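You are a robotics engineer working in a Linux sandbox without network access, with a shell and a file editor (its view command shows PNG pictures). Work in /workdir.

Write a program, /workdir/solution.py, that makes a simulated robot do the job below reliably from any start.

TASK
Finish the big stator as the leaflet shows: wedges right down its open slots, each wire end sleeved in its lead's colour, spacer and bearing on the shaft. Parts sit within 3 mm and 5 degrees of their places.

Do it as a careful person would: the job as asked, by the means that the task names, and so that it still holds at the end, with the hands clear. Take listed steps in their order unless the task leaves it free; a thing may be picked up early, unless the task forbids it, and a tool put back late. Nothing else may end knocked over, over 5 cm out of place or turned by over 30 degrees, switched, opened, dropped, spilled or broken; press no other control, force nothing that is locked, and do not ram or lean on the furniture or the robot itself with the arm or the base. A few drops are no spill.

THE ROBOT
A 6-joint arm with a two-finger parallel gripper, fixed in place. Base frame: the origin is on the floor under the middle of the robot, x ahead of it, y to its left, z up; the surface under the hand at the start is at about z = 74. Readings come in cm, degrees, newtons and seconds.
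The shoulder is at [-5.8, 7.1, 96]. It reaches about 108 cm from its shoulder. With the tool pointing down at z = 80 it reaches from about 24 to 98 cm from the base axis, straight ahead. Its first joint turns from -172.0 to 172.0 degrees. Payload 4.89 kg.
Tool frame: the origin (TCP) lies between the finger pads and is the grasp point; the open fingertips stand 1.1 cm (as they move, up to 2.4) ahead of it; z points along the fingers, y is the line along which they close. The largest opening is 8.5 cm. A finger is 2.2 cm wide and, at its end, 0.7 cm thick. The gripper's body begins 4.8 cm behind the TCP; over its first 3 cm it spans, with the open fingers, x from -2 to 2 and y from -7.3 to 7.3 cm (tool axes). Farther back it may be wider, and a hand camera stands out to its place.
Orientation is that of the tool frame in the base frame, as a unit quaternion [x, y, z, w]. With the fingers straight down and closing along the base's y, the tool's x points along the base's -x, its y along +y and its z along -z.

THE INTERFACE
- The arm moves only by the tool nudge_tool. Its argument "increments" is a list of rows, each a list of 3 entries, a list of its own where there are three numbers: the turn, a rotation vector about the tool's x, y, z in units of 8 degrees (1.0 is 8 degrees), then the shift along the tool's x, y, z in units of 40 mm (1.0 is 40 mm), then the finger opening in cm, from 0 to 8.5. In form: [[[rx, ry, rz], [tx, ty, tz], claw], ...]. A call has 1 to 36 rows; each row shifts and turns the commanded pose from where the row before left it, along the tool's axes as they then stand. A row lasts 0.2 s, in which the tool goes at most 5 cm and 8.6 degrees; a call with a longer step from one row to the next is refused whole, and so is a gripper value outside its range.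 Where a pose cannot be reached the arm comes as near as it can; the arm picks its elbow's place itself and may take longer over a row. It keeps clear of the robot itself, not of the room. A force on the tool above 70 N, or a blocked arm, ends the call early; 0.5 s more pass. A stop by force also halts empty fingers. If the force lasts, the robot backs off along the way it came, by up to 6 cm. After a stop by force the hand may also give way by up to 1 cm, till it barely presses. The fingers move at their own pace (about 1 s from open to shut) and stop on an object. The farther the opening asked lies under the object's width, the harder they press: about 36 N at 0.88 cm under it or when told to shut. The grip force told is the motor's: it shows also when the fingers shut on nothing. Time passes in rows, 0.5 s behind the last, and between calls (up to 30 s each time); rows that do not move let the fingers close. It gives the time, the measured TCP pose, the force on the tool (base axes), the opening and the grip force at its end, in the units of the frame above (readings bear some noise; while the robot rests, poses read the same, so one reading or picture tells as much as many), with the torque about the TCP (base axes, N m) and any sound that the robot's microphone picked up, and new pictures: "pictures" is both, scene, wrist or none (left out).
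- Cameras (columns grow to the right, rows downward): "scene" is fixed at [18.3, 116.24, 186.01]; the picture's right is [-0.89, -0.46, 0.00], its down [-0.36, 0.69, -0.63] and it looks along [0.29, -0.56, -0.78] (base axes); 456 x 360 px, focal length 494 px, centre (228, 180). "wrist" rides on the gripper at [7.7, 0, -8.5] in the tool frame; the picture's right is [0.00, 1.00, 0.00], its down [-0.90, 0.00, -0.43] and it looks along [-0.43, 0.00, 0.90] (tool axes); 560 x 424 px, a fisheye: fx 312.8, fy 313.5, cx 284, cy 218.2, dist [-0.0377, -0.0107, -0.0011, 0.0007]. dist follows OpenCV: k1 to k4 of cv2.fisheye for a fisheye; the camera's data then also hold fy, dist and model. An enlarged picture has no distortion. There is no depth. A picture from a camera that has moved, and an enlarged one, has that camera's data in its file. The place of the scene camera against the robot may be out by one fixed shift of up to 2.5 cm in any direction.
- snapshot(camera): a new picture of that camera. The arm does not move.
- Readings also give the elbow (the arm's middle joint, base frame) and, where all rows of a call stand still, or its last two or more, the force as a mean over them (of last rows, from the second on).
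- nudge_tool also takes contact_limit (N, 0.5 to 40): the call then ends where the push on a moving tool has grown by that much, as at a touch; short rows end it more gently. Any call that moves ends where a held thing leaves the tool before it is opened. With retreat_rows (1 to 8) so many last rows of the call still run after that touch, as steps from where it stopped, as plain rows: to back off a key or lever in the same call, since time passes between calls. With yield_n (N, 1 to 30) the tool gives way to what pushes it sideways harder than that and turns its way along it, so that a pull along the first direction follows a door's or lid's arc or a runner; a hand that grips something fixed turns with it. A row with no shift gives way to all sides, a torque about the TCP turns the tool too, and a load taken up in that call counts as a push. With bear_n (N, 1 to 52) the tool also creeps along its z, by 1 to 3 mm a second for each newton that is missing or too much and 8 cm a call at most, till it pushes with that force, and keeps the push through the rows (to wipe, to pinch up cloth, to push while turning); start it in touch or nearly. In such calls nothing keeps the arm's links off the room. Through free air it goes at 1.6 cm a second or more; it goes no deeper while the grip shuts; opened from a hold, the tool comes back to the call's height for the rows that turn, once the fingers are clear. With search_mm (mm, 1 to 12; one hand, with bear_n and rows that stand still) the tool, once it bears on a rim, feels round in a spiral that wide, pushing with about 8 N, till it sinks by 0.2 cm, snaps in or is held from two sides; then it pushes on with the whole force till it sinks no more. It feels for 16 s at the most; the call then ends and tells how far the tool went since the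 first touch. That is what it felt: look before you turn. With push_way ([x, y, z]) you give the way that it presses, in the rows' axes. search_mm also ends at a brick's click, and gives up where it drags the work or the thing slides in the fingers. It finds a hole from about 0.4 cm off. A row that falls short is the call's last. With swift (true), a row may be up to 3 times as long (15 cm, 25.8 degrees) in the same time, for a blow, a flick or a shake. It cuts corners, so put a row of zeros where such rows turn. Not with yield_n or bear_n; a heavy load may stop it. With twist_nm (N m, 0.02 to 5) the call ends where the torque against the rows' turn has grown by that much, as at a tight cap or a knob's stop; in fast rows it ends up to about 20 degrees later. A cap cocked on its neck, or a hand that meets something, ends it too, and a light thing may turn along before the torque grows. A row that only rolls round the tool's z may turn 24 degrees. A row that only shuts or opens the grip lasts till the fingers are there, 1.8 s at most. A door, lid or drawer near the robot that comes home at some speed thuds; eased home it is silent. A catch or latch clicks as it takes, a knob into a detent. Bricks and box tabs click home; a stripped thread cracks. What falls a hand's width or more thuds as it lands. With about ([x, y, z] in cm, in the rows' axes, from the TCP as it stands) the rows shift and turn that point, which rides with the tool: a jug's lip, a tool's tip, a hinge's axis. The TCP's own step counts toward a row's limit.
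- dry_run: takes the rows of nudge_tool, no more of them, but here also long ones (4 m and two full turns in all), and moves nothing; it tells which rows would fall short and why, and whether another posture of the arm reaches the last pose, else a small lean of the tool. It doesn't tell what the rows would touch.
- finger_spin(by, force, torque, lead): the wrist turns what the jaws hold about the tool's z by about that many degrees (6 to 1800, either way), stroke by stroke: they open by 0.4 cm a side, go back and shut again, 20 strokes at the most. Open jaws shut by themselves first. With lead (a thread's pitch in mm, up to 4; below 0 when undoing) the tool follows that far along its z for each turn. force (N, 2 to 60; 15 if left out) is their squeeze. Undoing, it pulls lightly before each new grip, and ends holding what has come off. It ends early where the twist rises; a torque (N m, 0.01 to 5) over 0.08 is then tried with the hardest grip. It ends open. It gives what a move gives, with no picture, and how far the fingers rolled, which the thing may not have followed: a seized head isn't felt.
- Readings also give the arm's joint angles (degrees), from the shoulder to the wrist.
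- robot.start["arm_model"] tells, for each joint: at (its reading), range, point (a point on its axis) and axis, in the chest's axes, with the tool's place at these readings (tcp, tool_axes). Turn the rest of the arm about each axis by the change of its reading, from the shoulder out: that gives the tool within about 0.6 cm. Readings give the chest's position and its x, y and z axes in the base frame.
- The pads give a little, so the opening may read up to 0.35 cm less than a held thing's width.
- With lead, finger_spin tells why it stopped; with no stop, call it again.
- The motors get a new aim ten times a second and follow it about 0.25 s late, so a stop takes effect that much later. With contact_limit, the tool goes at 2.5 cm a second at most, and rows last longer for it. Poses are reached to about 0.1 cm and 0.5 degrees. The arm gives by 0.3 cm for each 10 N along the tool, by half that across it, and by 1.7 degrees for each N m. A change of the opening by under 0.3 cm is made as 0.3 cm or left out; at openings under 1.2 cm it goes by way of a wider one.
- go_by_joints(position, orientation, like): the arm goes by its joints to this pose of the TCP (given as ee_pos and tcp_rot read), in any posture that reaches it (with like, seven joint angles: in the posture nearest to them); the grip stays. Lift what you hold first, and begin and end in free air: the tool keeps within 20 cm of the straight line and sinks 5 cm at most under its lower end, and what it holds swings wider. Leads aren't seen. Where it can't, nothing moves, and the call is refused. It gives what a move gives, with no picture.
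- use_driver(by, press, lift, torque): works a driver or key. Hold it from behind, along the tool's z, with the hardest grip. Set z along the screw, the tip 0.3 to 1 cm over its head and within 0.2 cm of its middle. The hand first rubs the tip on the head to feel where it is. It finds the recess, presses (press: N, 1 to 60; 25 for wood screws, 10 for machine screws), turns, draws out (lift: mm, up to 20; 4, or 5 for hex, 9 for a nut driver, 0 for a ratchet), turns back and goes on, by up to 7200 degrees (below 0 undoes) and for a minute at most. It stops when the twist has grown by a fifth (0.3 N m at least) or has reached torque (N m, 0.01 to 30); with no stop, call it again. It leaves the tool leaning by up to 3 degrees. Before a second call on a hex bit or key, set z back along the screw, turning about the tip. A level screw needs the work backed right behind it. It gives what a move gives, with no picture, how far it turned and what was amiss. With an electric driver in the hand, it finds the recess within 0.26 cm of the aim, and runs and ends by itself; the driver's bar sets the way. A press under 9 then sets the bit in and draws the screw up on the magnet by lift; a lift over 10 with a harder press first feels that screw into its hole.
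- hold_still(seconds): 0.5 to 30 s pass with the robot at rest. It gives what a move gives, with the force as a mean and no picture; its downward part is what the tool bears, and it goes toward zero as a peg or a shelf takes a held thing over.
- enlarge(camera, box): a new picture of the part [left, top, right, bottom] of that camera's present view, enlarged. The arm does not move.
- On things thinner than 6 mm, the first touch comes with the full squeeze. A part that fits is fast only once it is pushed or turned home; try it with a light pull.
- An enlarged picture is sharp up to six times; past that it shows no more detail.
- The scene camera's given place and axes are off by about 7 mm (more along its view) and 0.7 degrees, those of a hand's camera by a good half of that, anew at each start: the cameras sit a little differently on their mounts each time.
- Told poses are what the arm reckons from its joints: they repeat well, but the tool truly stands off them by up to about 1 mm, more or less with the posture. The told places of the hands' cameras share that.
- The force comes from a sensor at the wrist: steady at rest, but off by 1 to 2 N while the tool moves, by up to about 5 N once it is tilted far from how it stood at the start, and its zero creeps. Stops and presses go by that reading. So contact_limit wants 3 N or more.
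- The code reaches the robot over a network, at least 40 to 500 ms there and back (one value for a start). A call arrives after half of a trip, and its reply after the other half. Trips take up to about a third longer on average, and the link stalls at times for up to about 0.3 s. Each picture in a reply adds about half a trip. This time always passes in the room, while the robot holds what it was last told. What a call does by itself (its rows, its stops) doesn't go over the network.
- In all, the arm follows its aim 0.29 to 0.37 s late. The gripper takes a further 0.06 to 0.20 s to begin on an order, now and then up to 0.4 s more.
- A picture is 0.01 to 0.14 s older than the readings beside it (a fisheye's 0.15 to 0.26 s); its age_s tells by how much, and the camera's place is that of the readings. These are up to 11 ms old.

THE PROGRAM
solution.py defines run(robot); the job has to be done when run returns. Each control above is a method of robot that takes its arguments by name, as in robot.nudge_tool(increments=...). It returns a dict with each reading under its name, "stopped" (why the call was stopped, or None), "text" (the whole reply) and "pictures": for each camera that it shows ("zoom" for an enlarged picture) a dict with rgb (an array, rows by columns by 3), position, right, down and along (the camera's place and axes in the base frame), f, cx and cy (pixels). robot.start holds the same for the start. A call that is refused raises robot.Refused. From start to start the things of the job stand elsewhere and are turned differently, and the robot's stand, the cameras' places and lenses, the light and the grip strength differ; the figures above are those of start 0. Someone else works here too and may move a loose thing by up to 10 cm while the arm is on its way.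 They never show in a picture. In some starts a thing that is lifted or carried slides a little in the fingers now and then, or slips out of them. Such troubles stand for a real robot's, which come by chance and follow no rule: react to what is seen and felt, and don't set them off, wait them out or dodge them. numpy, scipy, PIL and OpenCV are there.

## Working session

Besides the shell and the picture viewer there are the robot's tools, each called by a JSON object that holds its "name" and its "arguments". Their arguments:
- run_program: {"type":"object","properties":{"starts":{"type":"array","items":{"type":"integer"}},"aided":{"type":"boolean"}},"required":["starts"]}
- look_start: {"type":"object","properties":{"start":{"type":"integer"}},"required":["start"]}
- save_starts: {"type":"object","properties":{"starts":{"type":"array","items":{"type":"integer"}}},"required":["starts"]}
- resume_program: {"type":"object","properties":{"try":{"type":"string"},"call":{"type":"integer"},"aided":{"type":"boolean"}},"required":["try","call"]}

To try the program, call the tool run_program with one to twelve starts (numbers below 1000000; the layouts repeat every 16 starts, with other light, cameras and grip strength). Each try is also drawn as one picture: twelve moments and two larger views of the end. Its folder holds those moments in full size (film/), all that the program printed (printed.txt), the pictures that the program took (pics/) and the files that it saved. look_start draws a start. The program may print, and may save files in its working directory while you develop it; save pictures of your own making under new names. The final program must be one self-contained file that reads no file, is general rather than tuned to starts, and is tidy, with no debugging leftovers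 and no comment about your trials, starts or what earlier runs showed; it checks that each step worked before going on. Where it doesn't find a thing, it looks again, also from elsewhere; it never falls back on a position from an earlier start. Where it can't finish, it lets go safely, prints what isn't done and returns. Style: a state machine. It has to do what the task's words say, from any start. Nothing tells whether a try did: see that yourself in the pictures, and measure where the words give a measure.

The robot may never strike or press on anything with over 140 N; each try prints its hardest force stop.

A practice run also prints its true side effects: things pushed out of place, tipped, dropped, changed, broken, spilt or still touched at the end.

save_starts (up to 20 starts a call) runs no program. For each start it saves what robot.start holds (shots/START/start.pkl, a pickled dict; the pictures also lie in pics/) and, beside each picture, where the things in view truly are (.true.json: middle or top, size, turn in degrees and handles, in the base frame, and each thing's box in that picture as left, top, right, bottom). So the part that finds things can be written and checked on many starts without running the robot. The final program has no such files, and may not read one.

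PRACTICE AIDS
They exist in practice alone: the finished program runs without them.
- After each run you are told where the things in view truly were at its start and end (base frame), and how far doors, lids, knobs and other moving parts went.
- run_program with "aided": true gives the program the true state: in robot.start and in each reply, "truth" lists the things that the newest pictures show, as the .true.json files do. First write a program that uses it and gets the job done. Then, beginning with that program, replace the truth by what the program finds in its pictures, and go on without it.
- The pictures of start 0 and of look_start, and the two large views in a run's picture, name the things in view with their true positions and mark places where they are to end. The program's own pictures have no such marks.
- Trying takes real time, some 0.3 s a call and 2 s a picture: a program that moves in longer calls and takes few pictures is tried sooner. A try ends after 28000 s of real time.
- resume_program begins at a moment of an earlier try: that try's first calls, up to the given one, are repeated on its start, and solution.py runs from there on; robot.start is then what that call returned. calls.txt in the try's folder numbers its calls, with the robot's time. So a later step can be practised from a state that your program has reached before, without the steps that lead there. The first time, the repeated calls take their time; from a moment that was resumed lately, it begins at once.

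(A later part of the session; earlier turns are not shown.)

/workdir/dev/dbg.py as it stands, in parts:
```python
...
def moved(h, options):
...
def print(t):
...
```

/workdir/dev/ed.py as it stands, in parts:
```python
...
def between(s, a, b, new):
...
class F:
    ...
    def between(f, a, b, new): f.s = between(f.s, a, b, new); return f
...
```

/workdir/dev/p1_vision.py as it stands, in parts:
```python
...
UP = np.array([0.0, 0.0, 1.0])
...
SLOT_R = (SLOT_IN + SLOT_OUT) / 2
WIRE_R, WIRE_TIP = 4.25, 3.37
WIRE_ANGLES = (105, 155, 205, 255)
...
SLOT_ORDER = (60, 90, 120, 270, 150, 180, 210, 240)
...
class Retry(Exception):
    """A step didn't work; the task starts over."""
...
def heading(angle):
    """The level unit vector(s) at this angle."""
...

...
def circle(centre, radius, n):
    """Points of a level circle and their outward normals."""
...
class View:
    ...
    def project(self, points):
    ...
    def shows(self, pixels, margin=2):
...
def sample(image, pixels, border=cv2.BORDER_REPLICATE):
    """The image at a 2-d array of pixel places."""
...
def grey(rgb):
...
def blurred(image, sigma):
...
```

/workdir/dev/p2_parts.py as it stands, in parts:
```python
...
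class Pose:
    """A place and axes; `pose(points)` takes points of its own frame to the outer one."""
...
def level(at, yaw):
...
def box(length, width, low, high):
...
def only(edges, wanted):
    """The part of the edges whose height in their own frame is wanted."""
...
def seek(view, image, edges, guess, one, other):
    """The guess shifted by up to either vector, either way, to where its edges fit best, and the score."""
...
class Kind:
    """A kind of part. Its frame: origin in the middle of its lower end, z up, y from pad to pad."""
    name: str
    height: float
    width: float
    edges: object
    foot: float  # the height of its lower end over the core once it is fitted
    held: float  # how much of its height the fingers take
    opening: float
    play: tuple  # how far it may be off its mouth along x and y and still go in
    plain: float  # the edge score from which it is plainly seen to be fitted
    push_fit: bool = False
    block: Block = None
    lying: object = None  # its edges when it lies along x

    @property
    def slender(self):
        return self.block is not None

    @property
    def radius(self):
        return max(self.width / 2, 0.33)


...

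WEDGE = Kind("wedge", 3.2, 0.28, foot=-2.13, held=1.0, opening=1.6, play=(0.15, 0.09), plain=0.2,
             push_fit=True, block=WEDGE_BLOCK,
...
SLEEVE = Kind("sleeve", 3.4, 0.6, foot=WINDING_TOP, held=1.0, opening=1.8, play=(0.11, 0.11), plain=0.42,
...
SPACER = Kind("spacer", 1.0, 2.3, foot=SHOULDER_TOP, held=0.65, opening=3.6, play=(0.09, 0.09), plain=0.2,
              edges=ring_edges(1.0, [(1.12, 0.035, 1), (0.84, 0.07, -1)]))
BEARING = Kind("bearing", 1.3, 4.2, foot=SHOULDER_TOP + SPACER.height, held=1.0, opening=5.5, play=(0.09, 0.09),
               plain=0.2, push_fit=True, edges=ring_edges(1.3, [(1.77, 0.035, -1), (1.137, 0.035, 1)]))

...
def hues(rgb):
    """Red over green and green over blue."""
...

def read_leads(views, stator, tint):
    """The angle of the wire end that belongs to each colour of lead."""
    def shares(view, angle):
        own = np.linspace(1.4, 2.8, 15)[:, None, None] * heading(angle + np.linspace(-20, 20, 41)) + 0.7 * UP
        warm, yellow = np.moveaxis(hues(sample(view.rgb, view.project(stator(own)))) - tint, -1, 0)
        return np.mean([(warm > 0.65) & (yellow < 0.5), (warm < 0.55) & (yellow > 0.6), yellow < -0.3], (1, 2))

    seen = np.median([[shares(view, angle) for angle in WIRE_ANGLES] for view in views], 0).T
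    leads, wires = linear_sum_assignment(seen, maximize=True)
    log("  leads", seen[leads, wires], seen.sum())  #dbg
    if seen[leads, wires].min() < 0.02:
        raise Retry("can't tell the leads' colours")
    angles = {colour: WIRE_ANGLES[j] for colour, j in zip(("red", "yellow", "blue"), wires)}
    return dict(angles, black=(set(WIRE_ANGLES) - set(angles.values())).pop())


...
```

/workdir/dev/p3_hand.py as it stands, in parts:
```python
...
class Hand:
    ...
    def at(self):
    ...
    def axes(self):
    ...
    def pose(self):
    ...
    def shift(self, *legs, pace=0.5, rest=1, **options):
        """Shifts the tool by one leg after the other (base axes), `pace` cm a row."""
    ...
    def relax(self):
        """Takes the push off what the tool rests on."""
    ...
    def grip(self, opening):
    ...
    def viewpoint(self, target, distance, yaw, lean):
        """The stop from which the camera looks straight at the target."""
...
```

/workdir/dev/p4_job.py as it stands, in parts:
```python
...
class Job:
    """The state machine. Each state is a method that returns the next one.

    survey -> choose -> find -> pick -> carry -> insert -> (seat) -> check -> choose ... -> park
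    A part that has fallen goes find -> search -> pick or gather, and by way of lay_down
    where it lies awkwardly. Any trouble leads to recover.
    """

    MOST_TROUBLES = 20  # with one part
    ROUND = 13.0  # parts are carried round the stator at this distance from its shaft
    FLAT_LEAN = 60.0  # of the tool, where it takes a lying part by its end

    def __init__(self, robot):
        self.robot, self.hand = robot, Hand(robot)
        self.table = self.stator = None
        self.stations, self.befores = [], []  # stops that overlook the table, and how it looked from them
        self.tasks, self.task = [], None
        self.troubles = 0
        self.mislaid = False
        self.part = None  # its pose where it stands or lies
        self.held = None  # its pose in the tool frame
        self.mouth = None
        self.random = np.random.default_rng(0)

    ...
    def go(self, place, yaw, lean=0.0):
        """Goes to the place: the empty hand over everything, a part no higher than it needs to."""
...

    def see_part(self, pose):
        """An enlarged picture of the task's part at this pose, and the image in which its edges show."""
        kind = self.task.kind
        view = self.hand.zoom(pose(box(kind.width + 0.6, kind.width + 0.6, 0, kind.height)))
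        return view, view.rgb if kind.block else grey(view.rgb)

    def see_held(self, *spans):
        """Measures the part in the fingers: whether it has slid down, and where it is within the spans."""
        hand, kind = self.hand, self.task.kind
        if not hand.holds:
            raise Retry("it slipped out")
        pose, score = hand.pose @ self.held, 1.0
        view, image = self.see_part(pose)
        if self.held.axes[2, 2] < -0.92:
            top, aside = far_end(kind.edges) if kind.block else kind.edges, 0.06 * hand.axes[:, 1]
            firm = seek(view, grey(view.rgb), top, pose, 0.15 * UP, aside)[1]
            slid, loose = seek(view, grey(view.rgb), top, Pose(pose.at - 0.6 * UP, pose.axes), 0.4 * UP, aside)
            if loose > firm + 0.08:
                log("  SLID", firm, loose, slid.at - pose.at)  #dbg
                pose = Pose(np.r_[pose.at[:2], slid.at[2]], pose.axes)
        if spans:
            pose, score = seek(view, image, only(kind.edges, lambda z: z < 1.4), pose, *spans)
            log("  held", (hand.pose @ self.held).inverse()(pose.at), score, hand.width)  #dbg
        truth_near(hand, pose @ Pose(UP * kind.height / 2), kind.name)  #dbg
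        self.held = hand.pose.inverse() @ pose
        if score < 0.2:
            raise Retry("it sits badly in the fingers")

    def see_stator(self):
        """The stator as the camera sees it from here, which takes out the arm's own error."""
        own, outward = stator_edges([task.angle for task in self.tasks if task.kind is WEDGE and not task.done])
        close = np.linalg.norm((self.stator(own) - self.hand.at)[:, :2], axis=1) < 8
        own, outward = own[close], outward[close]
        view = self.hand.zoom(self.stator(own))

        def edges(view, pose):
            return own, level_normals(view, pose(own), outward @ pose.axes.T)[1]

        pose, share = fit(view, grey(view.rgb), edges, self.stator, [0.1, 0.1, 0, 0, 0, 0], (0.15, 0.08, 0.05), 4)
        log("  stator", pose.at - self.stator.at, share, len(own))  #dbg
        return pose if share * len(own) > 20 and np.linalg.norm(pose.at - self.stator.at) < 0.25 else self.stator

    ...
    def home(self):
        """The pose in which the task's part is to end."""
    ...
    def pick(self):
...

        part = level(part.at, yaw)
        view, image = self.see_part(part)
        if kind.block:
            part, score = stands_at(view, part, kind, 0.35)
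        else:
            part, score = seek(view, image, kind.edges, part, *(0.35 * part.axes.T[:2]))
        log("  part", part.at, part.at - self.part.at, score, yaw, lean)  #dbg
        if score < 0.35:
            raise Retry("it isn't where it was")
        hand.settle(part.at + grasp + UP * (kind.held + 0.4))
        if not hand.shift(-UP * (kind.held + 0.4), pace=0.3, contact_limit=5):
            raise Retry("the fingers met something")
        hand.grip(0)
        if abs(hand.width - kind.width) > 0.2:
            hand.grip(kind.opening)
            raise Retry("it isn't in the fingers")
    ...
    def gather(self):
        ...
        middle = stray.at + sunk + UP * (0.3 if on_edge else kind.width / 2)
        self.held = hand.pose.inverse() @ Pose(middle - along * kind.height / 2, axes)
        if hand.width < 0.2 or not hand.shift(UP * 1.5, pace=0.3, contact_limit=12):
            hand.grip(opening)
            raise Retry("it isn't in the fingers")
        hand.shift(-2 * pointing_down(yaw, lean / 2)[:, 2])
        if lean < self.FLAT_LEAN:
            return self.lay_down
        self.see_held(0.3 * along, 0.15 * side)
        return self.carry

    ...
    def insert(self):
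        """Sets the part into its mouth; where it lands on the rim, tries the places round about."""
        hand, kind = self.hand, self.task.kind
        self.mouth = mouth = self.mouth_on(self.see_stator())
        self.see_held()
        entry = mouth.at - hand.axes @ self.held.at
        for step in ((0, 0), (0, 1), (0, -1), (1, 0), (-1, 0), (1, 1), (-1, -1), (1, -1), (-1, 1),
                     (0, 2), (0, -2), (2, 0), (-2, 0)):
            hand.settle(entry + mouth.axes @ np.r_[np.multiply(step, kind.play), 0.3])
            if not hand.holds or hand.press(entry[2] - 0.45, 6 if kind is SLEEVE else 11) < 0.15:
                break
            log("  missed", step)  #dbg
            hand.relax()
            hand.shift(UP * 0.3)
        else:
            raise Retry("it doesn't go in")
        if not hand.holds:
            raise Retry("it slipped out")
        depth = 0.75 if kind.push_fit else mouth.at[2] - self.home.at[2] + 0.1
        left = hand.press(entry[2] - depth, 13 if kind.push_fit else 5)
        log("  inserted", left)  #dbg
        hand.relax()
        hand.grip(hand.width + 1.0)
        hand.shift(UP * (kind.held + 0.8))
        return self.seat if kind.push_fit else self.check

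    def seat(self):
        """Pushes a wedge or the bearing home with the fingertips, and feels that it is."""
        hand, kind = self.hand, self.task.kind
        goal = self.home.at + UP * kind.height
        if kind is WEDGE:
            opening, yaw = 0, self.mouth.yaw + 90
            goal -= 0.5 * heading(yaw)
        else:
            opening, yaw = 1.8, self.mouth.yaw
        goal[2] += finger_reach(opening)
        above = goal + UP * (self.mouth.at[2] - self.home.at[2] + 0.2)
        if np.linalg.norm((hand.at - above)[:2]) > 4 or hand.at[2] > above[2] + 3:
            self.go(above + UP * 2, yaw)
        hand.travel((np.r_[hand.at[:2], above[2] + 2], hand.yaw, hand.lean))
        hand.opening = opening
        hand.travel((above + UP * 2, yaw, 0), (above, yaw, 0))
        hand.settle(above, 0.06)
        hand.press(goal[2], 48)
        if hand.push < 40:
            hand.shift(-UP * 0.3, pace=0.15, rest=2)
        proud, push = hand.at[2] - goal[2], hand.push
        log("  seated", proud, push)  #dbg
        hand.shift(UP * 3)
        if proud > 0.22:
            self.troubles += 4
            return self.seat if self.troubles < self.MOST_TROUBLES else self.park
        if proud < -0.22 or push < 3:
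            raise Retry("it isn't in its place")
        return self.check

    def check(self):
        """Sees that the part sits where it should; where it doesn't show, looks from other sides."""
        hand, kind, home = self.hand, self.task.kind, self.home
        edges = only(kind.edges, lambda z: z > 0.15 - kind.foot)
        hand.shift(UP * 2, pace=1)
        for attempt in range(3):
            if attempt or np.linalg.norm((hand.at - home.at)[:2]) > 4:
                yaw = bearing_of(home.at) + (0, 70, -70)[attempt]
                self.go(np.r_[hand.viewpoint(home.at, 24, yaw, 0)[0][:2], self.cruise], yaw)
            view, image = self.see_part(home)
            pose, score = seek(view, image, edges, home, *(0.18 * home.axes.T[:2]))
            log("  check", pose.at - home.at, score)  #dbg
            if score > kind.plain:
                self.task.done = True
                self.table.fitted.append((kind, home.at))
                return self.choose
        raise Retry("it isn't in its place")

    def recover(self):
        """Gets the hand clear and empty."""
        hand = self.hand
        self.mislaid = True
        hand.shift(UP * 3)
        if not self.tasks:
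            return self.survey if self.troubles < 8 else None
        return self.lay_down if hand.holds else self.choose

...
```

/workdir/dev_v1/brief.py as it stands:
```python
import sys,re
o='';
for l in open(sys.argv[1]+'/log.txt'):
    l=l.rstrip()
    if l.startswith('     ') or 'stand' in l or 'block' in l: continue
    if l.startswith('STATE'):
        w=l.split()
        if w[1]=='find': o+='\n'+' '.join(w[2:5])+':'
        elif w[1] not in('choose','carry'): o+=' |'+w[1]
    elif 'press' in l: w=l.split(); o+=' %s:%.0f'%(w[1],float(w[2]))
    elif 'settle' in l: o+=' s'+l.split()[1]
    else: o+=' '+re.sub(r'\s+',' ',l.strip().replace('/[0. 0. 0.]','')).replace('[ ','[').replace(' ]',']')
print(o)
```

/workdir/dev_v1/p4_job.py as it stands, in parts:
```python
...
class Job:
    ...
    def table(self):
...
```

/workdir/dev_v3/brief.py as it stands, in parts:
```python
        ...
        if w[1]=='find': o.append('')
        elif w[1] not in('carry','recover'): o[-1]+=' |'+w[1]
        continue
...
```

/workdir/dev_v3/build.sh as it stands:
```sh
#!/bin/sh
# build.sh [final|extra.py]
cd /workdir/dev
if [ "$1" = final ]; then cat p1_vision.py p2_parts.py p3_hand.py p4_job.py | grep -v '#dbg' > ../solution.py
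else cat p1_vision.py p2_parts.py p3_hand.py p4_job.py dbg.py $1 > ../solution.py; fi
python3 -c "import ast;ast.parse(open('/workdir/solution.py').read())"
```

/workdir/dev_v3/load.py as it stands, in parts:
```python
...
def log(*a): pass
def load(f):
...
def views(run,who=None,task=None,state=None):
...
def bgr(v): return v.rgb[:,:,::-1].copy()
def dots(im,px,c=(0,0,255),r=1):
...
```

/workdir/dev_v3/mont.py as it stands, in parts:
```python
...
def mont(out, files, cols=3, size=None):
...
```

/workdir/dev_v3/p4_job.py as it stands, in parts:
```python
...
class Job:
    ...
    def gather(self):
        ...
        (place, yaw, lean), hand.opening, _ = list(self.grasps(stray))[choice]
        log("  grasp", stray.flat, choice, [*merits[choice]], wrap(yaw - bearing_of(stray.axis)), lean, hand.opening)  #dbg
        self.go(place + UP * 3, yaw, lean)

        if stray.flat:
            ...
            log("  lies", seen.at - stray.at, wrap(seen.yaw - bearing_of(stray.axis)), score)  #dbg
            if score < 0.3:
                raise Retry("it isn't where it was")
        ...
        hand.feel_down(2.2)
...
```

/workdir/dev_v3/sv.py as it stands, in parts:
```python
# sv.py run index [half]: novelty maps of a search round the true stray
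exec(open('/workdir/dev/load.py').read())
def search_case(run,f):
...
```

```bash
cd /workdir; for s in 35 36 37 38; do echo == $s; python3 dev/brief.py runs/026_start$s | cut -c1-600; done; echo; python3 dev/brief.py runs/026_start35 wedge spacer bearing sleeve | cut -c1-200; grep -h -A400 STATE runs/026_start3[5-8]/log.txt | awk '/^STATE/{k=$3=="wedge"?"wedge":($4=="sleeve"?"sleeve":$3)} /^  check/{a[k]=a[k]" "$NF} END{for(x in a)print x,a[x]}'
```

```text
== 35
== 36
spacer:
    |pick p 0.04 RETRY it isn't where it was
    |pick p 0.72 h 0.37 |insert inserted 0.07 |check c 0.35
== 37
== 38
wedge at 150:
    |pick p 0.63 h 0.47 RETRY it slipped out
    |search STRAY [61.1 54.5 74.1] tilt 90 yaw 131.00 views 7 polar [11.67 136.62] stray 4.41 [61.17 54.47 74.23] [-0.66 0.75 0.05] 2.36 4.41 |gather grasp True 72 1.36 -180.00 0 1.68 lies [0.07 -0.03 0.] 0.20 0.61 touched 0.03 |lay_down
    |search STRAY [51.6 46.4 74.1] tilt 90 yaw -45.00 views 8 polar [17.98 180.29] stray 5.08 [51.64 46.38 74.25] [-0.66 0.75 -0.01] 2.86 5.08 |gather grasp True 0 1.39 0.00 60.00 1.80 lies [-0. 0.06 0.] 0.34 0.69 touched 0.01 h 0.87 |insert inserted -0.00 |seat seated -0.07 15.90 |check c 0.68
wedge at 240:
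    |pick p 0.77 h 0.58 RETRY it slipped out
    |search STRAY [65.1 38.4 74.1] tilt 90 yaw 53.00 views 8 polar [9.24 241.06] stray 4.35 [65.11 38.3 74.26] [0.62 0.79 0.03] 2.28 4.35 |gather grasp True 1 1.45 0.00 0 1.68 lies [0.09 0.2 0.] 1.02 0.57 touched 0.03 |lay_down
    |search STRAY [52.4 34.7 74.1] tilt 90 yaw -178.00 views 7 polar [20.83 214.48] stray 4.48 [52.41 34.63 74.26] [0.51 -0.86 -0.06] 3.16 4.47 |gather grasp True 67 1.40 -180.00 60.00 1.80 lies [0.04 0.1 0.] -0.42 0.72 touched -0.00 h 0.77 |insert inserted 0.03 |seat seated -0.06 14.90 |check c 0.70

wedge at 60:
    |pick p 0.73 h 0.52 |insert inserted -0.05 |seat seated -0.07 20.40 |check c 0.68
wedge at 90:
    |pick p 0.81 h 0.53 |insert inserted 0.03 |seat seated -0.08 9.70 |check c 0.76
wedge at 120:
    |pick p 0.78 h 0.54 |insert inserted 0.01 |seat seated -0.07 21.70 |check c 0.76
wedge at 270:
    |pick p 0.72 h 0.53 |insert inserted 0.03 |seat seated -0.06 24.90 |check c 0.64
wedge at 150:
    |pick p 0.79 h 0.51 |insert inserted 0.01 |seat seated -0.08 16.70 |check c 0.74
wedge at 180:
    |pick p 0.74 h 0.49 |insert inserted -0.02 |seat seated -0.03 16.60 |check c 0.76
wedge at 210:
    |pick p 0.81 h 0.52 |insert inserted -0.03 |seat seated -0.07 25.20 |check c 0.66
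wedge at 240:
    |pick p 0.76 h 0.54 |insert inserted -0.00 |seat seated -0.06 14.40 |check c 0.68
spacer:
    |pick p 0.53 h 0.45 |insert inserted 0.06 |check c 0.40
bearing:
    |pick p 0.84 h 0.80 |insert inserted 0.11 |seat seated -0.01 27.70 |check c 0.65
blue sleeve:
    |pick p 0.84 h 0.72 |insert inserted 0.09 |check c 0.70
red sleeve:
    |pick p 0.82 h 0.69 |insert inserted 0.12 |check c 0.70
black sleeve:
    |pick p 0.87 h 0.67 |insert inserted 0.08 |check c 0.61
yellow sleeve:
    |pick p 0.74 h 0.65 |insert inserted 0.11 |check c 0.73
wedge  0.68 0.76 0.76 0.64 0.74 0.76 0.66 0.68 0.64 0.75 0.72 0.61 0.72 0.66 0.65 0.58 0.55 0.64 0.69 0.65 0.75 0.78 0.76 0.67 0.61 0.69 0.68 0.69 0.68 0.74 0.77 0.70
spacer  0.40 0.35 0.38 0.30
bearing  0.65 0.60 0.60 0.57
sleeve  0.70 0.70 0.61 0.73 0.64 0.59 0.59 0.60 0.68 0.63 0.65 0.68 0.68 0.62 0.58 0.69
```

View /workdir/runs/026_start38/film.png

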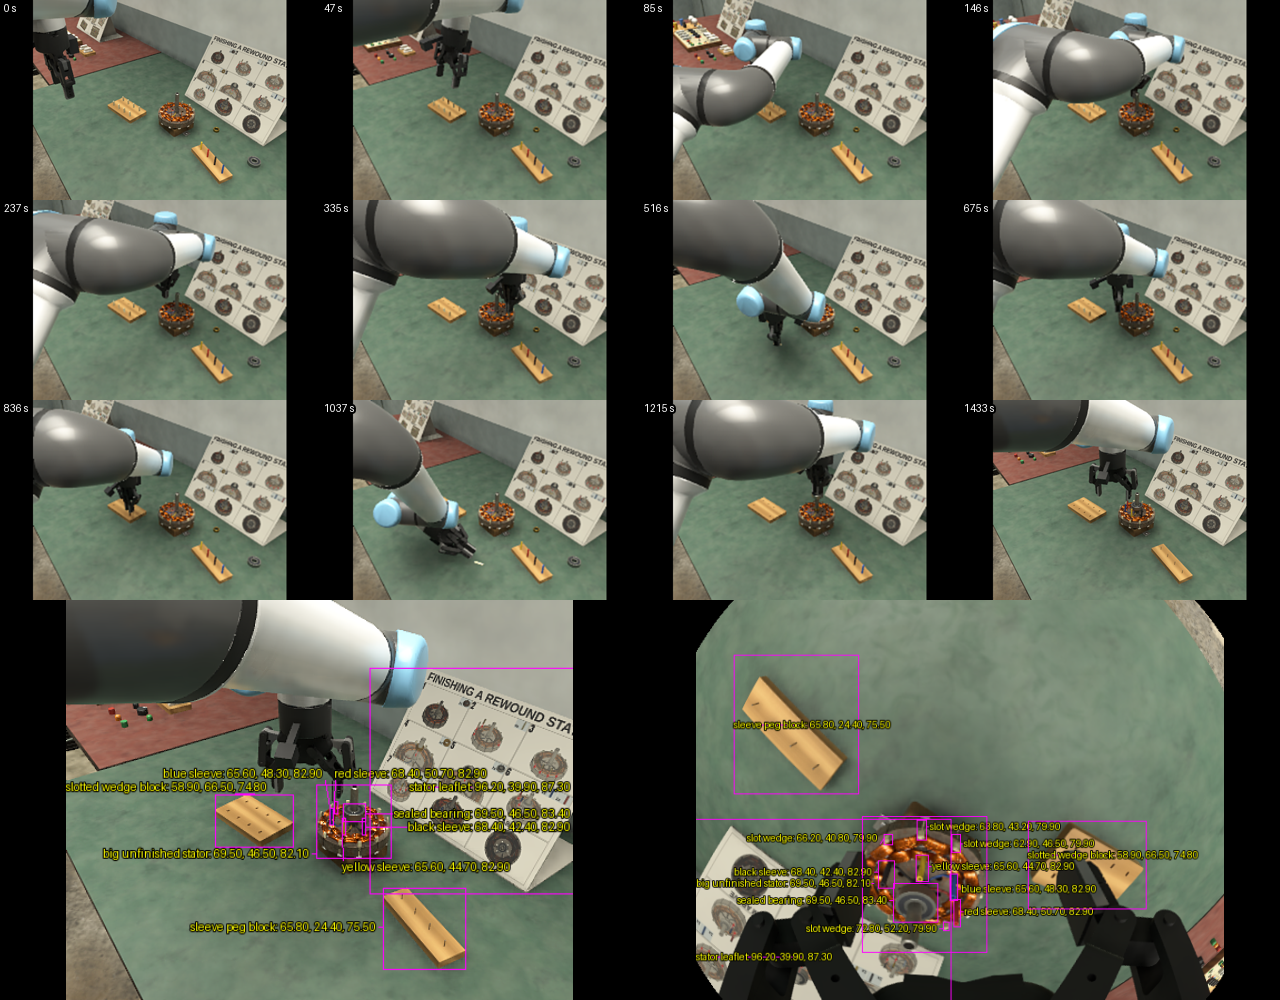

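```bash
cd /workdir && cat > dev/t28.py <<'EOF'
exec(open('/workdir/dev/load.py').read())
def score(v,kind,home):
    edges=only(kind.edges,lambda z:z>0.15-kind.foot)
    px=v.project(home(box(kind.width,kind.width,max(0,-kind.foot),kind.height)))
    if not v.shows(px).all(): return None
    return seek(v,v.rgb if kind.block else grey(v.rgb),edges,home,*(0.18*home.axes.T[:2]))[1]
R={}; ims=[]
for run in sorted(glob.glob('runs/026_*')):
    V=list(views(run,['see_stator','see_part'],None,['insert','check']))
    st=V[0].ctx['stator']
    for v in V:
        t=v.ctx['task']
        if v.who=='see_stator':
            if 'wedge' in t:
                k=SLOT_ORDER.index(int(t.split()[2]))
                for a in SLOT_ORDER[k+1:]: R.setdefault('wedge-',[]).append(score(v,WEDGE,st@level(SLOT_R*heading(a)+UP*WEDGE.foot,a+90)))
            if 'wedge' in t or t=='spacer':
                R.setdefault('spacer-',[]).append(score(v,SPACER,st@Pose(UP*SPACER.foot)))
                R.setdefault('bearing-',[]).append(score(v,BEARING,st@Pose(UP*BEARING.foot)))
                for a in WIRE_ANGLES: R.setdefault('sleeve-',[]).append(score(v,SLEEVE,st@level(WIRE_R*heading(a)+UP*SLEEVE.foot,a+180)))
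            if t=='bearing': R.setdefault('bearing-2',[]).append(score(v,BEARING,st@Pose(UP*BEARING.foot)))
        elif t in('spacer','bearing') and v.ctx['state']=='check':
            k=SPACER if t=='spacer' else BEARING; im=bgr(v); dots(im,v.project((st@Pose(UP*k.foot))(k.edges(v,st@Pose(UP*k.foot))[0]))); ims.append(im)
for k,x in R.items():
    x=np.array([a for a in x if a is not None]); print(k,len(x),np.percentile(x,[50,90,99,100]) if len(x) else '')
mont('m.png',ims,4,330)
EOF
python3 dev/t28.py
```

```text
wedge- 112 [0.51 0.65 0.69 0.7 ]
spacer- 35 [0.16 0.19 0.21 0.22]
bearing- 34 [0.09 0.14 0.14 0.14]
sleeve- 120 [0.43 0.53 0.6  0.61]
bearing-2 4 [0.09 0.1  0.1  0.1 ]
```

View /workdir/m.png

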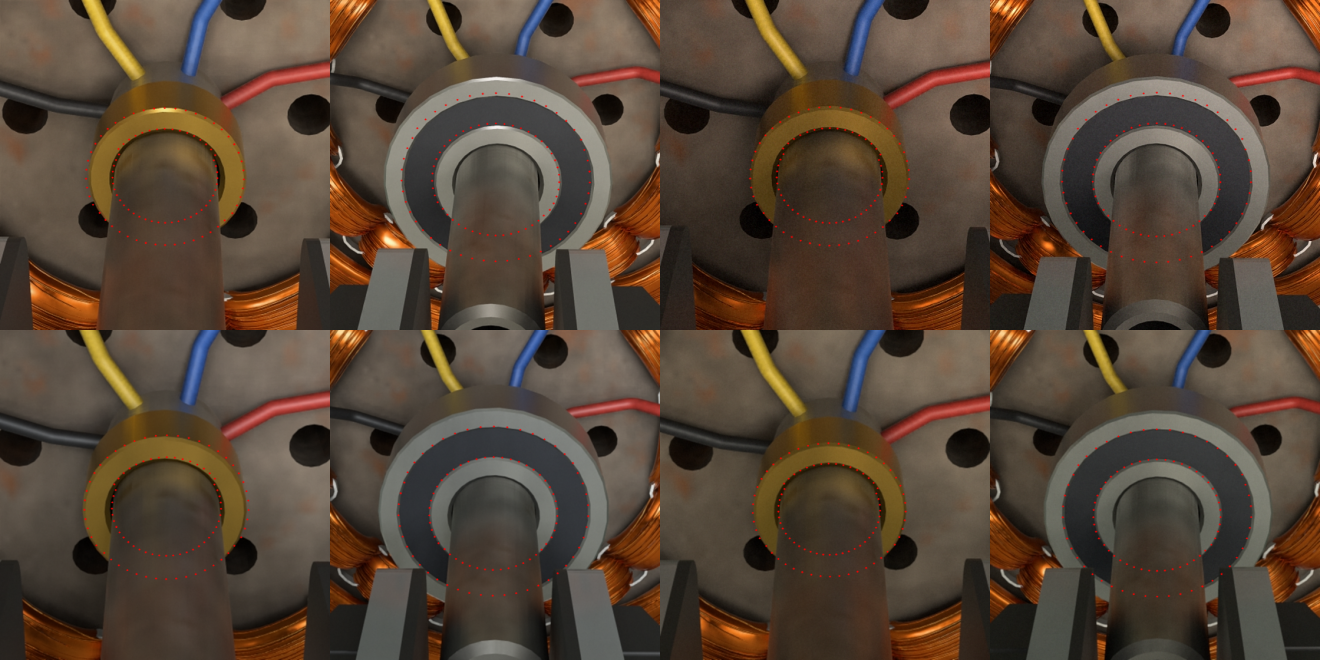

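```bash
cd /workdir && cat > dev/t29.py <<'EOF'
exec(open('/workdir/dev/load.py').read())
SK={SLEEVE:np.outer(np.linspace(.3,2.0,24),UP),SPACER:circle(UP*1.0,.98,24)[0],WEDGE:np.outer(np.linspace(.3,2.0,24),UP)}
def tones(v,pose,k):
    px=v.project(pose(SK[k]))
    if not v.shows(px).all(): return None
    rgb=sample(blurred(v.rgb,2),px[None])[0]
    return np.c_[hues(rgb),.5*np.log(grey(rgb)+10)]
R={}
for run in sorted(glob.glob('runs/026_*'))+sorted(glob.glob('runs/022_*')):
    V=list(views(run,['see_stator','see_part'],None,['insert','check'])); ref={}; empty=[v for v in V if v.who=='see_stator' and 'wedge' in v.ctx['task']]
    for v in V:
        t=v.ctx['task']; k=SLEEVE if 'sleeve' in t else SPACER if t=='spacer' else None
        if k is None or v.who!='see_part': continue
        st=v.ctx['stator']
        if v.ctx['state']=='insert': ref[t]=np.median(tones(v,v.tool@v.ctx['held'],k),0); continue
        m=v.ctx['mouth']; home=Pose(np.r_[m.at[:2],st.at[2]+k.foot],m.axes)
        def d(v,p):
            x=tones(v,p,k); return None if x is None else np.percentile(np.linalg.norm(x-ref[t],axis=1),60)
        R.setdefault(t+' +',[]).append(d(v,home))
        if k is SLEEVE:
            for s in (-.5,.5): R.setdefault(t+' aside',[]).append(d(v,home.moved([0,s,0,0,0,0])))
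        for e in empty: R.setdefault(t+' -',[]).append(d(e,home))
for k,x in sorted(R.items()):
    x=np.array([a for a in x if a is not None]); print(k,len(x),np.percentile(x,[0,10,50,90,100]) if len(x) else '')
EOF
python3 dev/t29.py
```

```text
black sleeve + 9 [0.06 0.06 0.08 0.13 0.14]
black sleeve - 69 [0.66 0.93 1.19 1.31 1.44]
black sleeve aside 18 [0.37 0.39 0.63 1.24 1.27]
blue sleeve + 9 [0.07 0.09 0.13 0.28 0.77]
blue sleeve - 70 [0.58 1.2  1.68 1.89 2.11]
blue sleeve aside 18 [0.15 0.65 0.9  1.17 1.25]
red sleeve + 9 [0.03 0.03 0.09 0.14 0.16]
red sleeve - 68 [0.44 0.57 0.74 0.88 1.04]
red sleeve aside 18 [0.8  0.82 0.9  0.94 0.95]
spacer + 10 [0.04 0.04 0.1  0.15 0.22]
spacer - 78 [0.68 0.68 0.7  0.72 0.74]
yellow sleeve + 6 [0.06 0.06 0.09 0.13 0.17]
yellow sleeve - 47 [0.59 0.66 0.75 0.83 0.87]
yellow sleeve aside 12 [0.99 0.99 1.03 1.07 1.08]
```

```bash
cd /workdir && sed -i "s/        R.setdefault(t+' +',\[\]).append(d(v,home))/&\n        if d(v,home)>.2: print(v.name,t,d(v,home)); im=bgr(v); dots(im,v.project(home(SK[k]))); cv2.imwrite('m%s.png'%('' if k is SLEEVE else 2),im)/" dev/t29.py && python3 dev/t29.py | head -3
```

```text
runs/026_start36/v079.pkl spacer 0.2194555
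runs/022_start27/v145.pkl blue sleeve 0.7651994
black sleeve + 9 [0.06 0.06 0.08 0.13 0.14]
```

View /workdir/m.png

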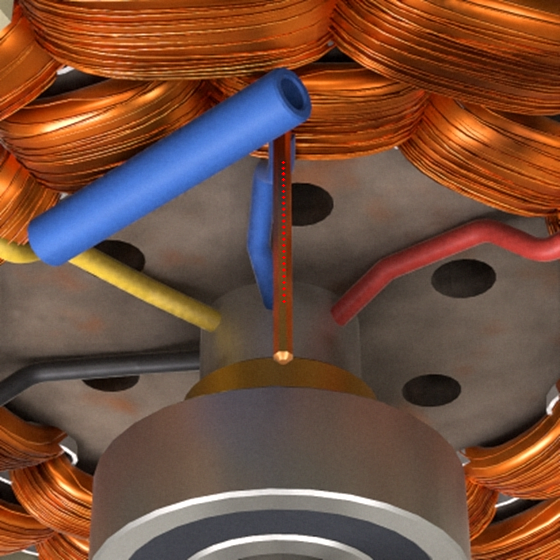

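```bash
cd /workdir && python3 dev/brief.py runs/022_start27 all blue | cut -c1-900; grep -n "v14[2-5]" runs/022_start27/log.txt; awk '/v142/,/v145/' runs/022_start27/log.txt | cut -c1-170 | head -50
```

```text
blue sleeve:
    find peg block 0.96 fit peg block [46.18 -34.24 74.11] -0.46 0.95 fit peg block [46.2 -34.29 74.11] -0.49 0.98 stands [0.91 0. 0. 0.] [0. 0. 0.91 0.] [0. 0.95 0. 0.] [0. 0. 0. 0.] |pick part [46.16 -39.98 75.71] [0.02 0.01 0.] 0.83 -0.49 0 settle 1 [-0.04 0.01 -0.02] held [0.05 -0.04 0.] 0.69 0.55 truth [-0.15 0.04 -0.17] tilt 0 yaw -90.00 RETRY it slipped out
    find peg block 0.96 fit peg block [46.19 -34.37 74.11] -0.34 0.96 fit peg block [46.21 -34.33 74.11] -0.44 0.98 stands [0. 0. 0. 0.] [0. 0. 0.91 0.] [0. 0.95 0. 0.] [0. 0. 0. 0.] |search bar 0.00 None bar 0.00 None bar 0.09 [46.52 -42.14 74.71] bar 0.27 [46.21 -39.63 76.31] lying [46.21 -39.63 75.71] [46.48 -39.17 75.71] 96.04 0.86 |gather grasp 0 ((0.19118224256639188), 0.6) 96.04 60.00 1.80 lying [46.48 -39.17 75.71] None None 0.00 RETRY it isn't where it was
    find peg block 0.96 fit peg block [46.12 -34.27 74.11] -0.80 1.00 fit peg block [46.17 -34.24 74.11] -0.50 0.97 stands [0. 0. 0. 0.] [0. 0. 0.92 0.] [0. 0.84 0. 0.] [0. 0. 0. 0.] |search bar 0.00 None bar 0.00 [46.4 -37.86 76.31] bar 0.33 [48.69 -39.08 74.71] lying [48.69 -39.08 74.11] [48.74 -39.12 74.11] 151.03 0.92 |gather grasp 27 ((0.016710169165474666), -0.2) 331.03 0 1.80 lying [48.74 -39.12 74.11] [48.07 -38.57 74.11] 156.28 0.36 RETRY it isn't where it was
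    find peg block 0.96 fit peg block [46.19 -34.23 74.11] -0.42 0.91 fit peg block [46.19 -34.28 74.11] -0.50 0.99 stands [0. 0. 0. 0.] [0. 0. 0.91 0.] [0. 0.95 0. 0.] [0. 0. 0. 0.] |search bar 0.00 None bar 0.00 None bar 0.00 None bar 0.00 None bar 0.00 None bar 0.39 [48.65 -38.94 74.71] lying [48.65 -38.94 74.11] [48.59 -39.04 74.11] 150.99 0.82 |gather grasp 28 ((0.00751220685696484), -0.55) 330.99 0 1.10 lying [48.59 -39.04 74.11] [48.06 -38.56 74.11] 156.01 0.38 RETRY it isn't where it was
    find peg block 0.96 fit peg block [46.17 -34.34 74.11] -0.27 0.96 fit peg block [46.2 -34.34 74.11] -0.45 0.97 stands [0. 0. 0. 0.] [0. 0. 0.91 0.] [0. 0.95 0. 0.] [0. 0. 0. 0.] |search bar 0.00 None bar 0.00 None bar 0.00 None bar 0.00 None bar 0.00 None bar 0.34 [48.9 -38.15 74.71] lying [48.9 -38.15 74.11] [49.13 -38.22 74.11] 171.50 0.90 |gather grasp 18 ((0.23469324692403998), 0.6) 351.50 60.00 1.80 lying [49.13 -38.22 74.11] None None 0.00 RETRY it isn't where it was
    find peg block 0.96 fit peg block [46.16 -34.3 74.11] -0.82 1.00 fit peg block [46.19 -34.27 74.11] -0.50 0.96 stands [0. 0. 0. 0.] [0. 0. 0.92 0.] [0.16 0.83 0. 0.] [0. 0. 0. 0.] |search bar 0.00 None bar 0.47 [46.29 -37.77 76.31] lying [46.29 -37.77 75.71] [46.23 -37.63 75.71] 92.54 0.67 |gather grasp 18 ((0.280849115535709), 0.6) 272.54 60.00 1.80 lying [46.23 -37.63 75.71] [46.29 -36.63 75.71] 94.84 0.71 settle 1 [-0.03 -0. -0.03] touched -0.01 held [-0. -0. 0.3] 0.32 0.53 truth [-0.12 -0.65 -0.65] tilt 0 yaw -90.00 |insert stator [0. -0.01 0.] 0.65 115 held [0. -0. 0.] 0 0.53 truth [-0.2 -0.45 0.72] tilt 90 yaw 65.00 settle 2 [0.03 0. -0.03] inserted 0.60 |check check [0.15 0.13 0.] 0.
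1200:     # v142 see_part
1206:     # v143 see_stator
1208:     # v144 see_part
1231:     # v145 see_part
     # v142 see_part
  held [-0.  -0.   0.3] 0.32 0.53
  truth [-0.12 -0.65 -0.65] tilt 0 yaw -90.00
STATE carry blue sleeve
     . 1201 [ 59.16 -21.    89.84] y-25.2 l-29.9 F [ 1.6  1.2 -1.1] w 0.53  
STATE insert blue sleeve
     # v143 see_stator
  stator [ 0.   -0.01  0.  ] 0.65 115
     # v144 see_part
  held [ 0. -0.  0.] 0 0.53
  truth [-0.2  -0.45  0.72] tilt 90 yaw 65.00
     . 1205 [ 59.03 -20.96  88.07] y-25.2 l-29.9 F [ 1.7  1.3 -0.6] w 0.53  
     . 1207 [ 59.03 -20.93  88.17] y-25.2 l-29.9 F [ 1.8  1.3 -0.7] w 0.53  
  settle 2 [ 0.03  0.   -0.03]
     . 1210 [ 59.03 -20.94  87.45] y-25.2 l-29.8 F [ 1.7  1.4 -0.5] w 0.53 {'contact_limit': 4} 
  press 0.06 0.20
     . 1211 [ 59.02 -20.95  87.35] y-25.2 l-29.8 F [ 1.6  1.1 -0.5] w 0.53 {'contact_limit': 4} 
  press -0.04 0.20
     . 1214 [ 59.03 -20.94  85.72] y-25.3 l-30.3 F [ 1.5  1.2 -0.3] w 0.53 {'contact_limit': 4} stopped in row 12: CONTACT, as far along as the tool got
  press 0.61 0.40
     . 1216 [ 59.04 -20.94  85.73] y-25.3 l-30.1 F [1.2 1.4 3.2] w 0.53  
  press 0.62 3.90
     . 1217 [ 59.04 -20.94  85.71] y-25.3 l-30.3 F [1.  1.8 5. ] w 0.53  
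  press 0.60 5.70
  inserted 0.60
     . 1219 [ 59.05 -20.95  85.73] y-25.2 l-29.9 F [1.5 1.2 1.8] w 0.53  
     . 1220 [ 59.05 -20.95  85.75] y-25.2 l-29.8 F [ 1.8  0.9 -0.3] w 0.53  
     . 1222 [ 59.06 -20.95  85.75] y-25.2 l-29.8 F [ 1.6  0.9 -0.8] w 1.60  
     . 1224 [ 59.03 -20.95  87.57] y-25.2 l-29.8 F [ 1.9  1.5 -1.4] w 1.60  
STATE check blue sleeve
     . 1225 [ 59.01 -20.92  89.53] y-25.2 l-29.8 F [ 1.8  1.2 -1.3] w 1.60  
     # v145 see_part
```

```bash
cd /workdir && python3 - <<'EOF'
import glob,re,numpy as np
R={}
for f in glob.glob('runs/02[2-6]_*/log.txt'):
    st=k=None
    for l in open(f):
        w=l.split()
        if l.startswith('STATE'): st=w[1]; k=w[2] if w[2] in('wedge','spacer','bearing') else ' '.join(w[2:4])
        elif w[0] in('held','part') and st in('pick','gather'): R.setdefault((w[0],k,st),[]).append(float(re.findall(r'\] (\d\.\d\d)',l)[-1]))
        elif w[0]=='inserted': R.setdefault(('ins',k,''),[]).append(float(w[1]))
for k,x in sorted(R.items()): print(k,len(x),np.sort(x)[:4],np.median(x).round(2),np.sort(x)[-2:])
EOF
```

```text
('held', 'bearing', 'pick') 14 [0.11 0.73 0.76 0.77] 0.8 [0.85 0.85]
('held', 'black sleeve', 'pick') 9 [0.6  0.63 0.65 0.67] 0.67 [0.69 0.71]
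('held', 'blue sleeve', 'gather') 1 [0.32] 0.32 [0.32]
('held', 'blue sleeve', 'pick') 10 [0.59 0.65 0.67 0.67] 0.69 [0.72 0.75]
('held', 'red sleeve', 'gather') 1 [0.69] 0.69 [0.69]
('held', 'red sleeve', 'pick') 9 [0.6  0.6  0.63 0.64] 0.64 [0.69 0.69]
('held', 'spacer', 'pick') 10 [0.35 0.37 0.45 0.46] 0.48 [0.6  0.64]
('held', 'wedge', 'gather') 5 [0.72 0.75 0.76 0.77] 0.76 [0.77 0.87]
('held', 'wedge', 'pick') 81 [0.44 0.46 0.46 0.47] 0.56 [0.74 0.75]
('held', 'yellow sleeve', 'pick') 6 [0.47 0.49 0.59 0.61] 0.6 [0.62 0.65]
('ins', 'bearing', '') 10 [-0.19 -0.06  0.09  0.1 ] 0.11 [0.31 0.42]
('ins', 'black sleeve', '') 9 [0.07 0.08 0.08 0.1 ] 0.1 [0.11 0.11]
('ins', 'blue sleeve', '') 9 [0.08 0.09 0.09 0.1 ] 0.1 [0.12 0.6 ]
('ins', 'red sleeve', '') 9 [0.06 0.07 0.09 0.09] 0.1 [0.12 0.27]
('ins', 'spacer', '') 10 [0.05 0.05 0.06 0.06] 0.06 [0.07 0.08]
('ins', 'wedge', '') 80 [-0.06 -0.06 -0.06 -0.05] -0.01 [0.04 0.04]
('ins', 'yellow sleeve', '') 6 [0.08 0.09 0.09 0.09] 0.09 [0.1  0.11]
('part', 'bearing', 'pick') 14 [0.78 0.79 0.82 0.84] 0.85 [0.87 0.87]
('part', 'black sleeve', 'pick') 10 [0.76 0.79 0.81 0.82] 0.82 [0.85 0.87]
('part', 'blue sleeve', 'pick') 10 [0.78 0.82 0.82 0.83] 0.84 [0.84 0.85]
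('part', 'red sleeve', 'pick') 9 [0.7  0.72 0.72 0.73] 0.74 [0.78 0.82]
('part', 'spacer', 'pick') 11 [0.04 0.45 0.53 0.62] 0.7 [0.76 0.78]
('part', 'wedge', 'pick') 87 [0. 0. 0. 0.] 0.77 [0.83 0.84]
('part', 'yellow sleeve', 'pick') 6 [0.57 0.59 0.64 0.66] 0.65 [0.71 0.74]
```

```bash
cd /workdir && python3 - <<'EOF'
import sys,re; sys.path.insert(0,'/workdir/dev'); from ed import *
with F('p2') as f:
    f.sub("    plain: float  # the edge score from which it is plainly seen to be fitted\n","")
    f.sub(" plain=0.2,\n             push_fit"," push_fit"[:0]+"\n             push_fit").sub(" plain=0.42,","").sub(" plain=0.2,\n              edges","\n              edges").sub("plain=0.2, push_fit","push_fit")
    f.sub('''def read_leads''','''def tones(view, pose, kind):
    """Hues and brightness at points on the part."""
    own = np.outer(np.linspace(0.3, 2.0, 24), UP) if kind.slender else circle(UP * kind.height, 0.85 * kind.radius, 24)[0]
    rgb = sample(blurred(view.rgb, 2), view.project(pose(own))[None])[0]
    return np.c_[hues(rgb), 0.5 * np.log(grey(rgb) + 10)]


def read_leads''')
with F('p4') as f:
    f.sub("        self.mouth = None\n","        self.tone = None  # its colour\n        self.mouth = None\n")
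    f.sub("def see_held(self, *spans):","def see_held(self, *spans, least=0.25):")
    f.sub('''        if score < 0.2:
''','''        self.tone = np.median(tones(view, pose, kind), 0)
        if score < least:
''')
    f.sub("self.see_held(0.3 * along, 0.15 * side)","self.see_held(0.3 * along, 0.15 * side, least=0.5)")
    f.sub("if score < 0.35:","if score < 0.3:")
    f.sub('''        hand.relax()
        hand.grip(hand.width + 1.0)''','''        hand.relax()
        if left > 0.45 and hand.holds and not kind.push_fit:
            raise Retry("it doesn't go down")
        hand.grip(hand.width + 1.0)''')
    f.sub('''            raise Retry("it isn't in its place")
        return self.check
''','''            raise Retry("it isn't in its place")
        return self.tick_off
''')
    f.between("    def check(self):","    def recover",'''    def check(self):
        """Sees that a sleeve or the spacer sits where it should; where it doesn't show, looks from other sides."""
        hand, home = self.hand, self.home
        hand.shift(UP * 2, pace=1)
        for attempt in range(3):
            if attempt or np.linalg.norm((hand.at - home.at)[:2]) > 4:
                yaw = self.mouth.yaw + (0, 40, -40)[attempt]
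                self.go(np.r_[hand.viewpoint(home.at, 24, yaw, 0)[0][:2], self.cruise], yaw)
            view, _ = self.see_part(home)
            unlike = np.median(np.linalg.norm(tones(view, home, self.task.kind) - self.tone, axis=1))
            log("  check []", unlike)  #dbg
            if unlike < 0.35:
                return self.tick_off
        raise Retry("it isn't in its place")

    def tick_off(self):
        self.task.done = True
        self.table.fitted.append((self.task.kind, self.home.at))
        return self.choose

''')
    f.sub("insert -> (seat) -> check -> choose","insert -> seat or check -> tick_off -> choose")
with F('brief') as f: f.sub("('carry','recover')","('carry','recover','tick_off')")
EOF
sed -n '/^WEDGE = /,/^# ---/p' dev/p2_parts.py; sh dev/build.sh x7.py
```

```text
WEDGE = Kind("wedge", 3.2, 0.28, foot=-2.13, held=1.0, opening=1.6, play=(0.15, 0.09),
             push_fit=True, block=WEDGE_BLOCK,
             **rod_edges(np.vstack([box(0.6, 0.28, 0.17, 3.03), box(0.4, 0.16, 0.0, 3.2)]), 3.2, 0.28))
SLEEVE = Kind("sleeve", 3.4, 0.6, foot=WINDING_TOP, held=1.0, opening=1.8, play=(0.11, 0.11),
              block=PEG_BLOCK, **rod_edges(np.vstack([circle(UP * z, 0.3, 20)[0] for z in (0, 3.4)]), 3.4, 0.6))
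SPACER = Kind("spacer", 1.0, 2.3, foot=SHOULDER_TOP, held=0.65, opening=3.6, play=(0.09, 0.09),
              edges=ring_edges(1.0, [(1.12, 0.035, 1), (0.84, 0.07, -1)]))
BEARING = Kind("bearing", 1.3, 4.2, foot=SHOULDER_TOP + SPACER.height, held=1.0, opening=5.5, play=(0.09, 0.09),
               push_fit=True, edges=ring_edges(1.3, [(1.77, 0.035, -1), (1.137, 0.035, 1)]))


# ---------------------------------------------------------------- finding things on the table
```

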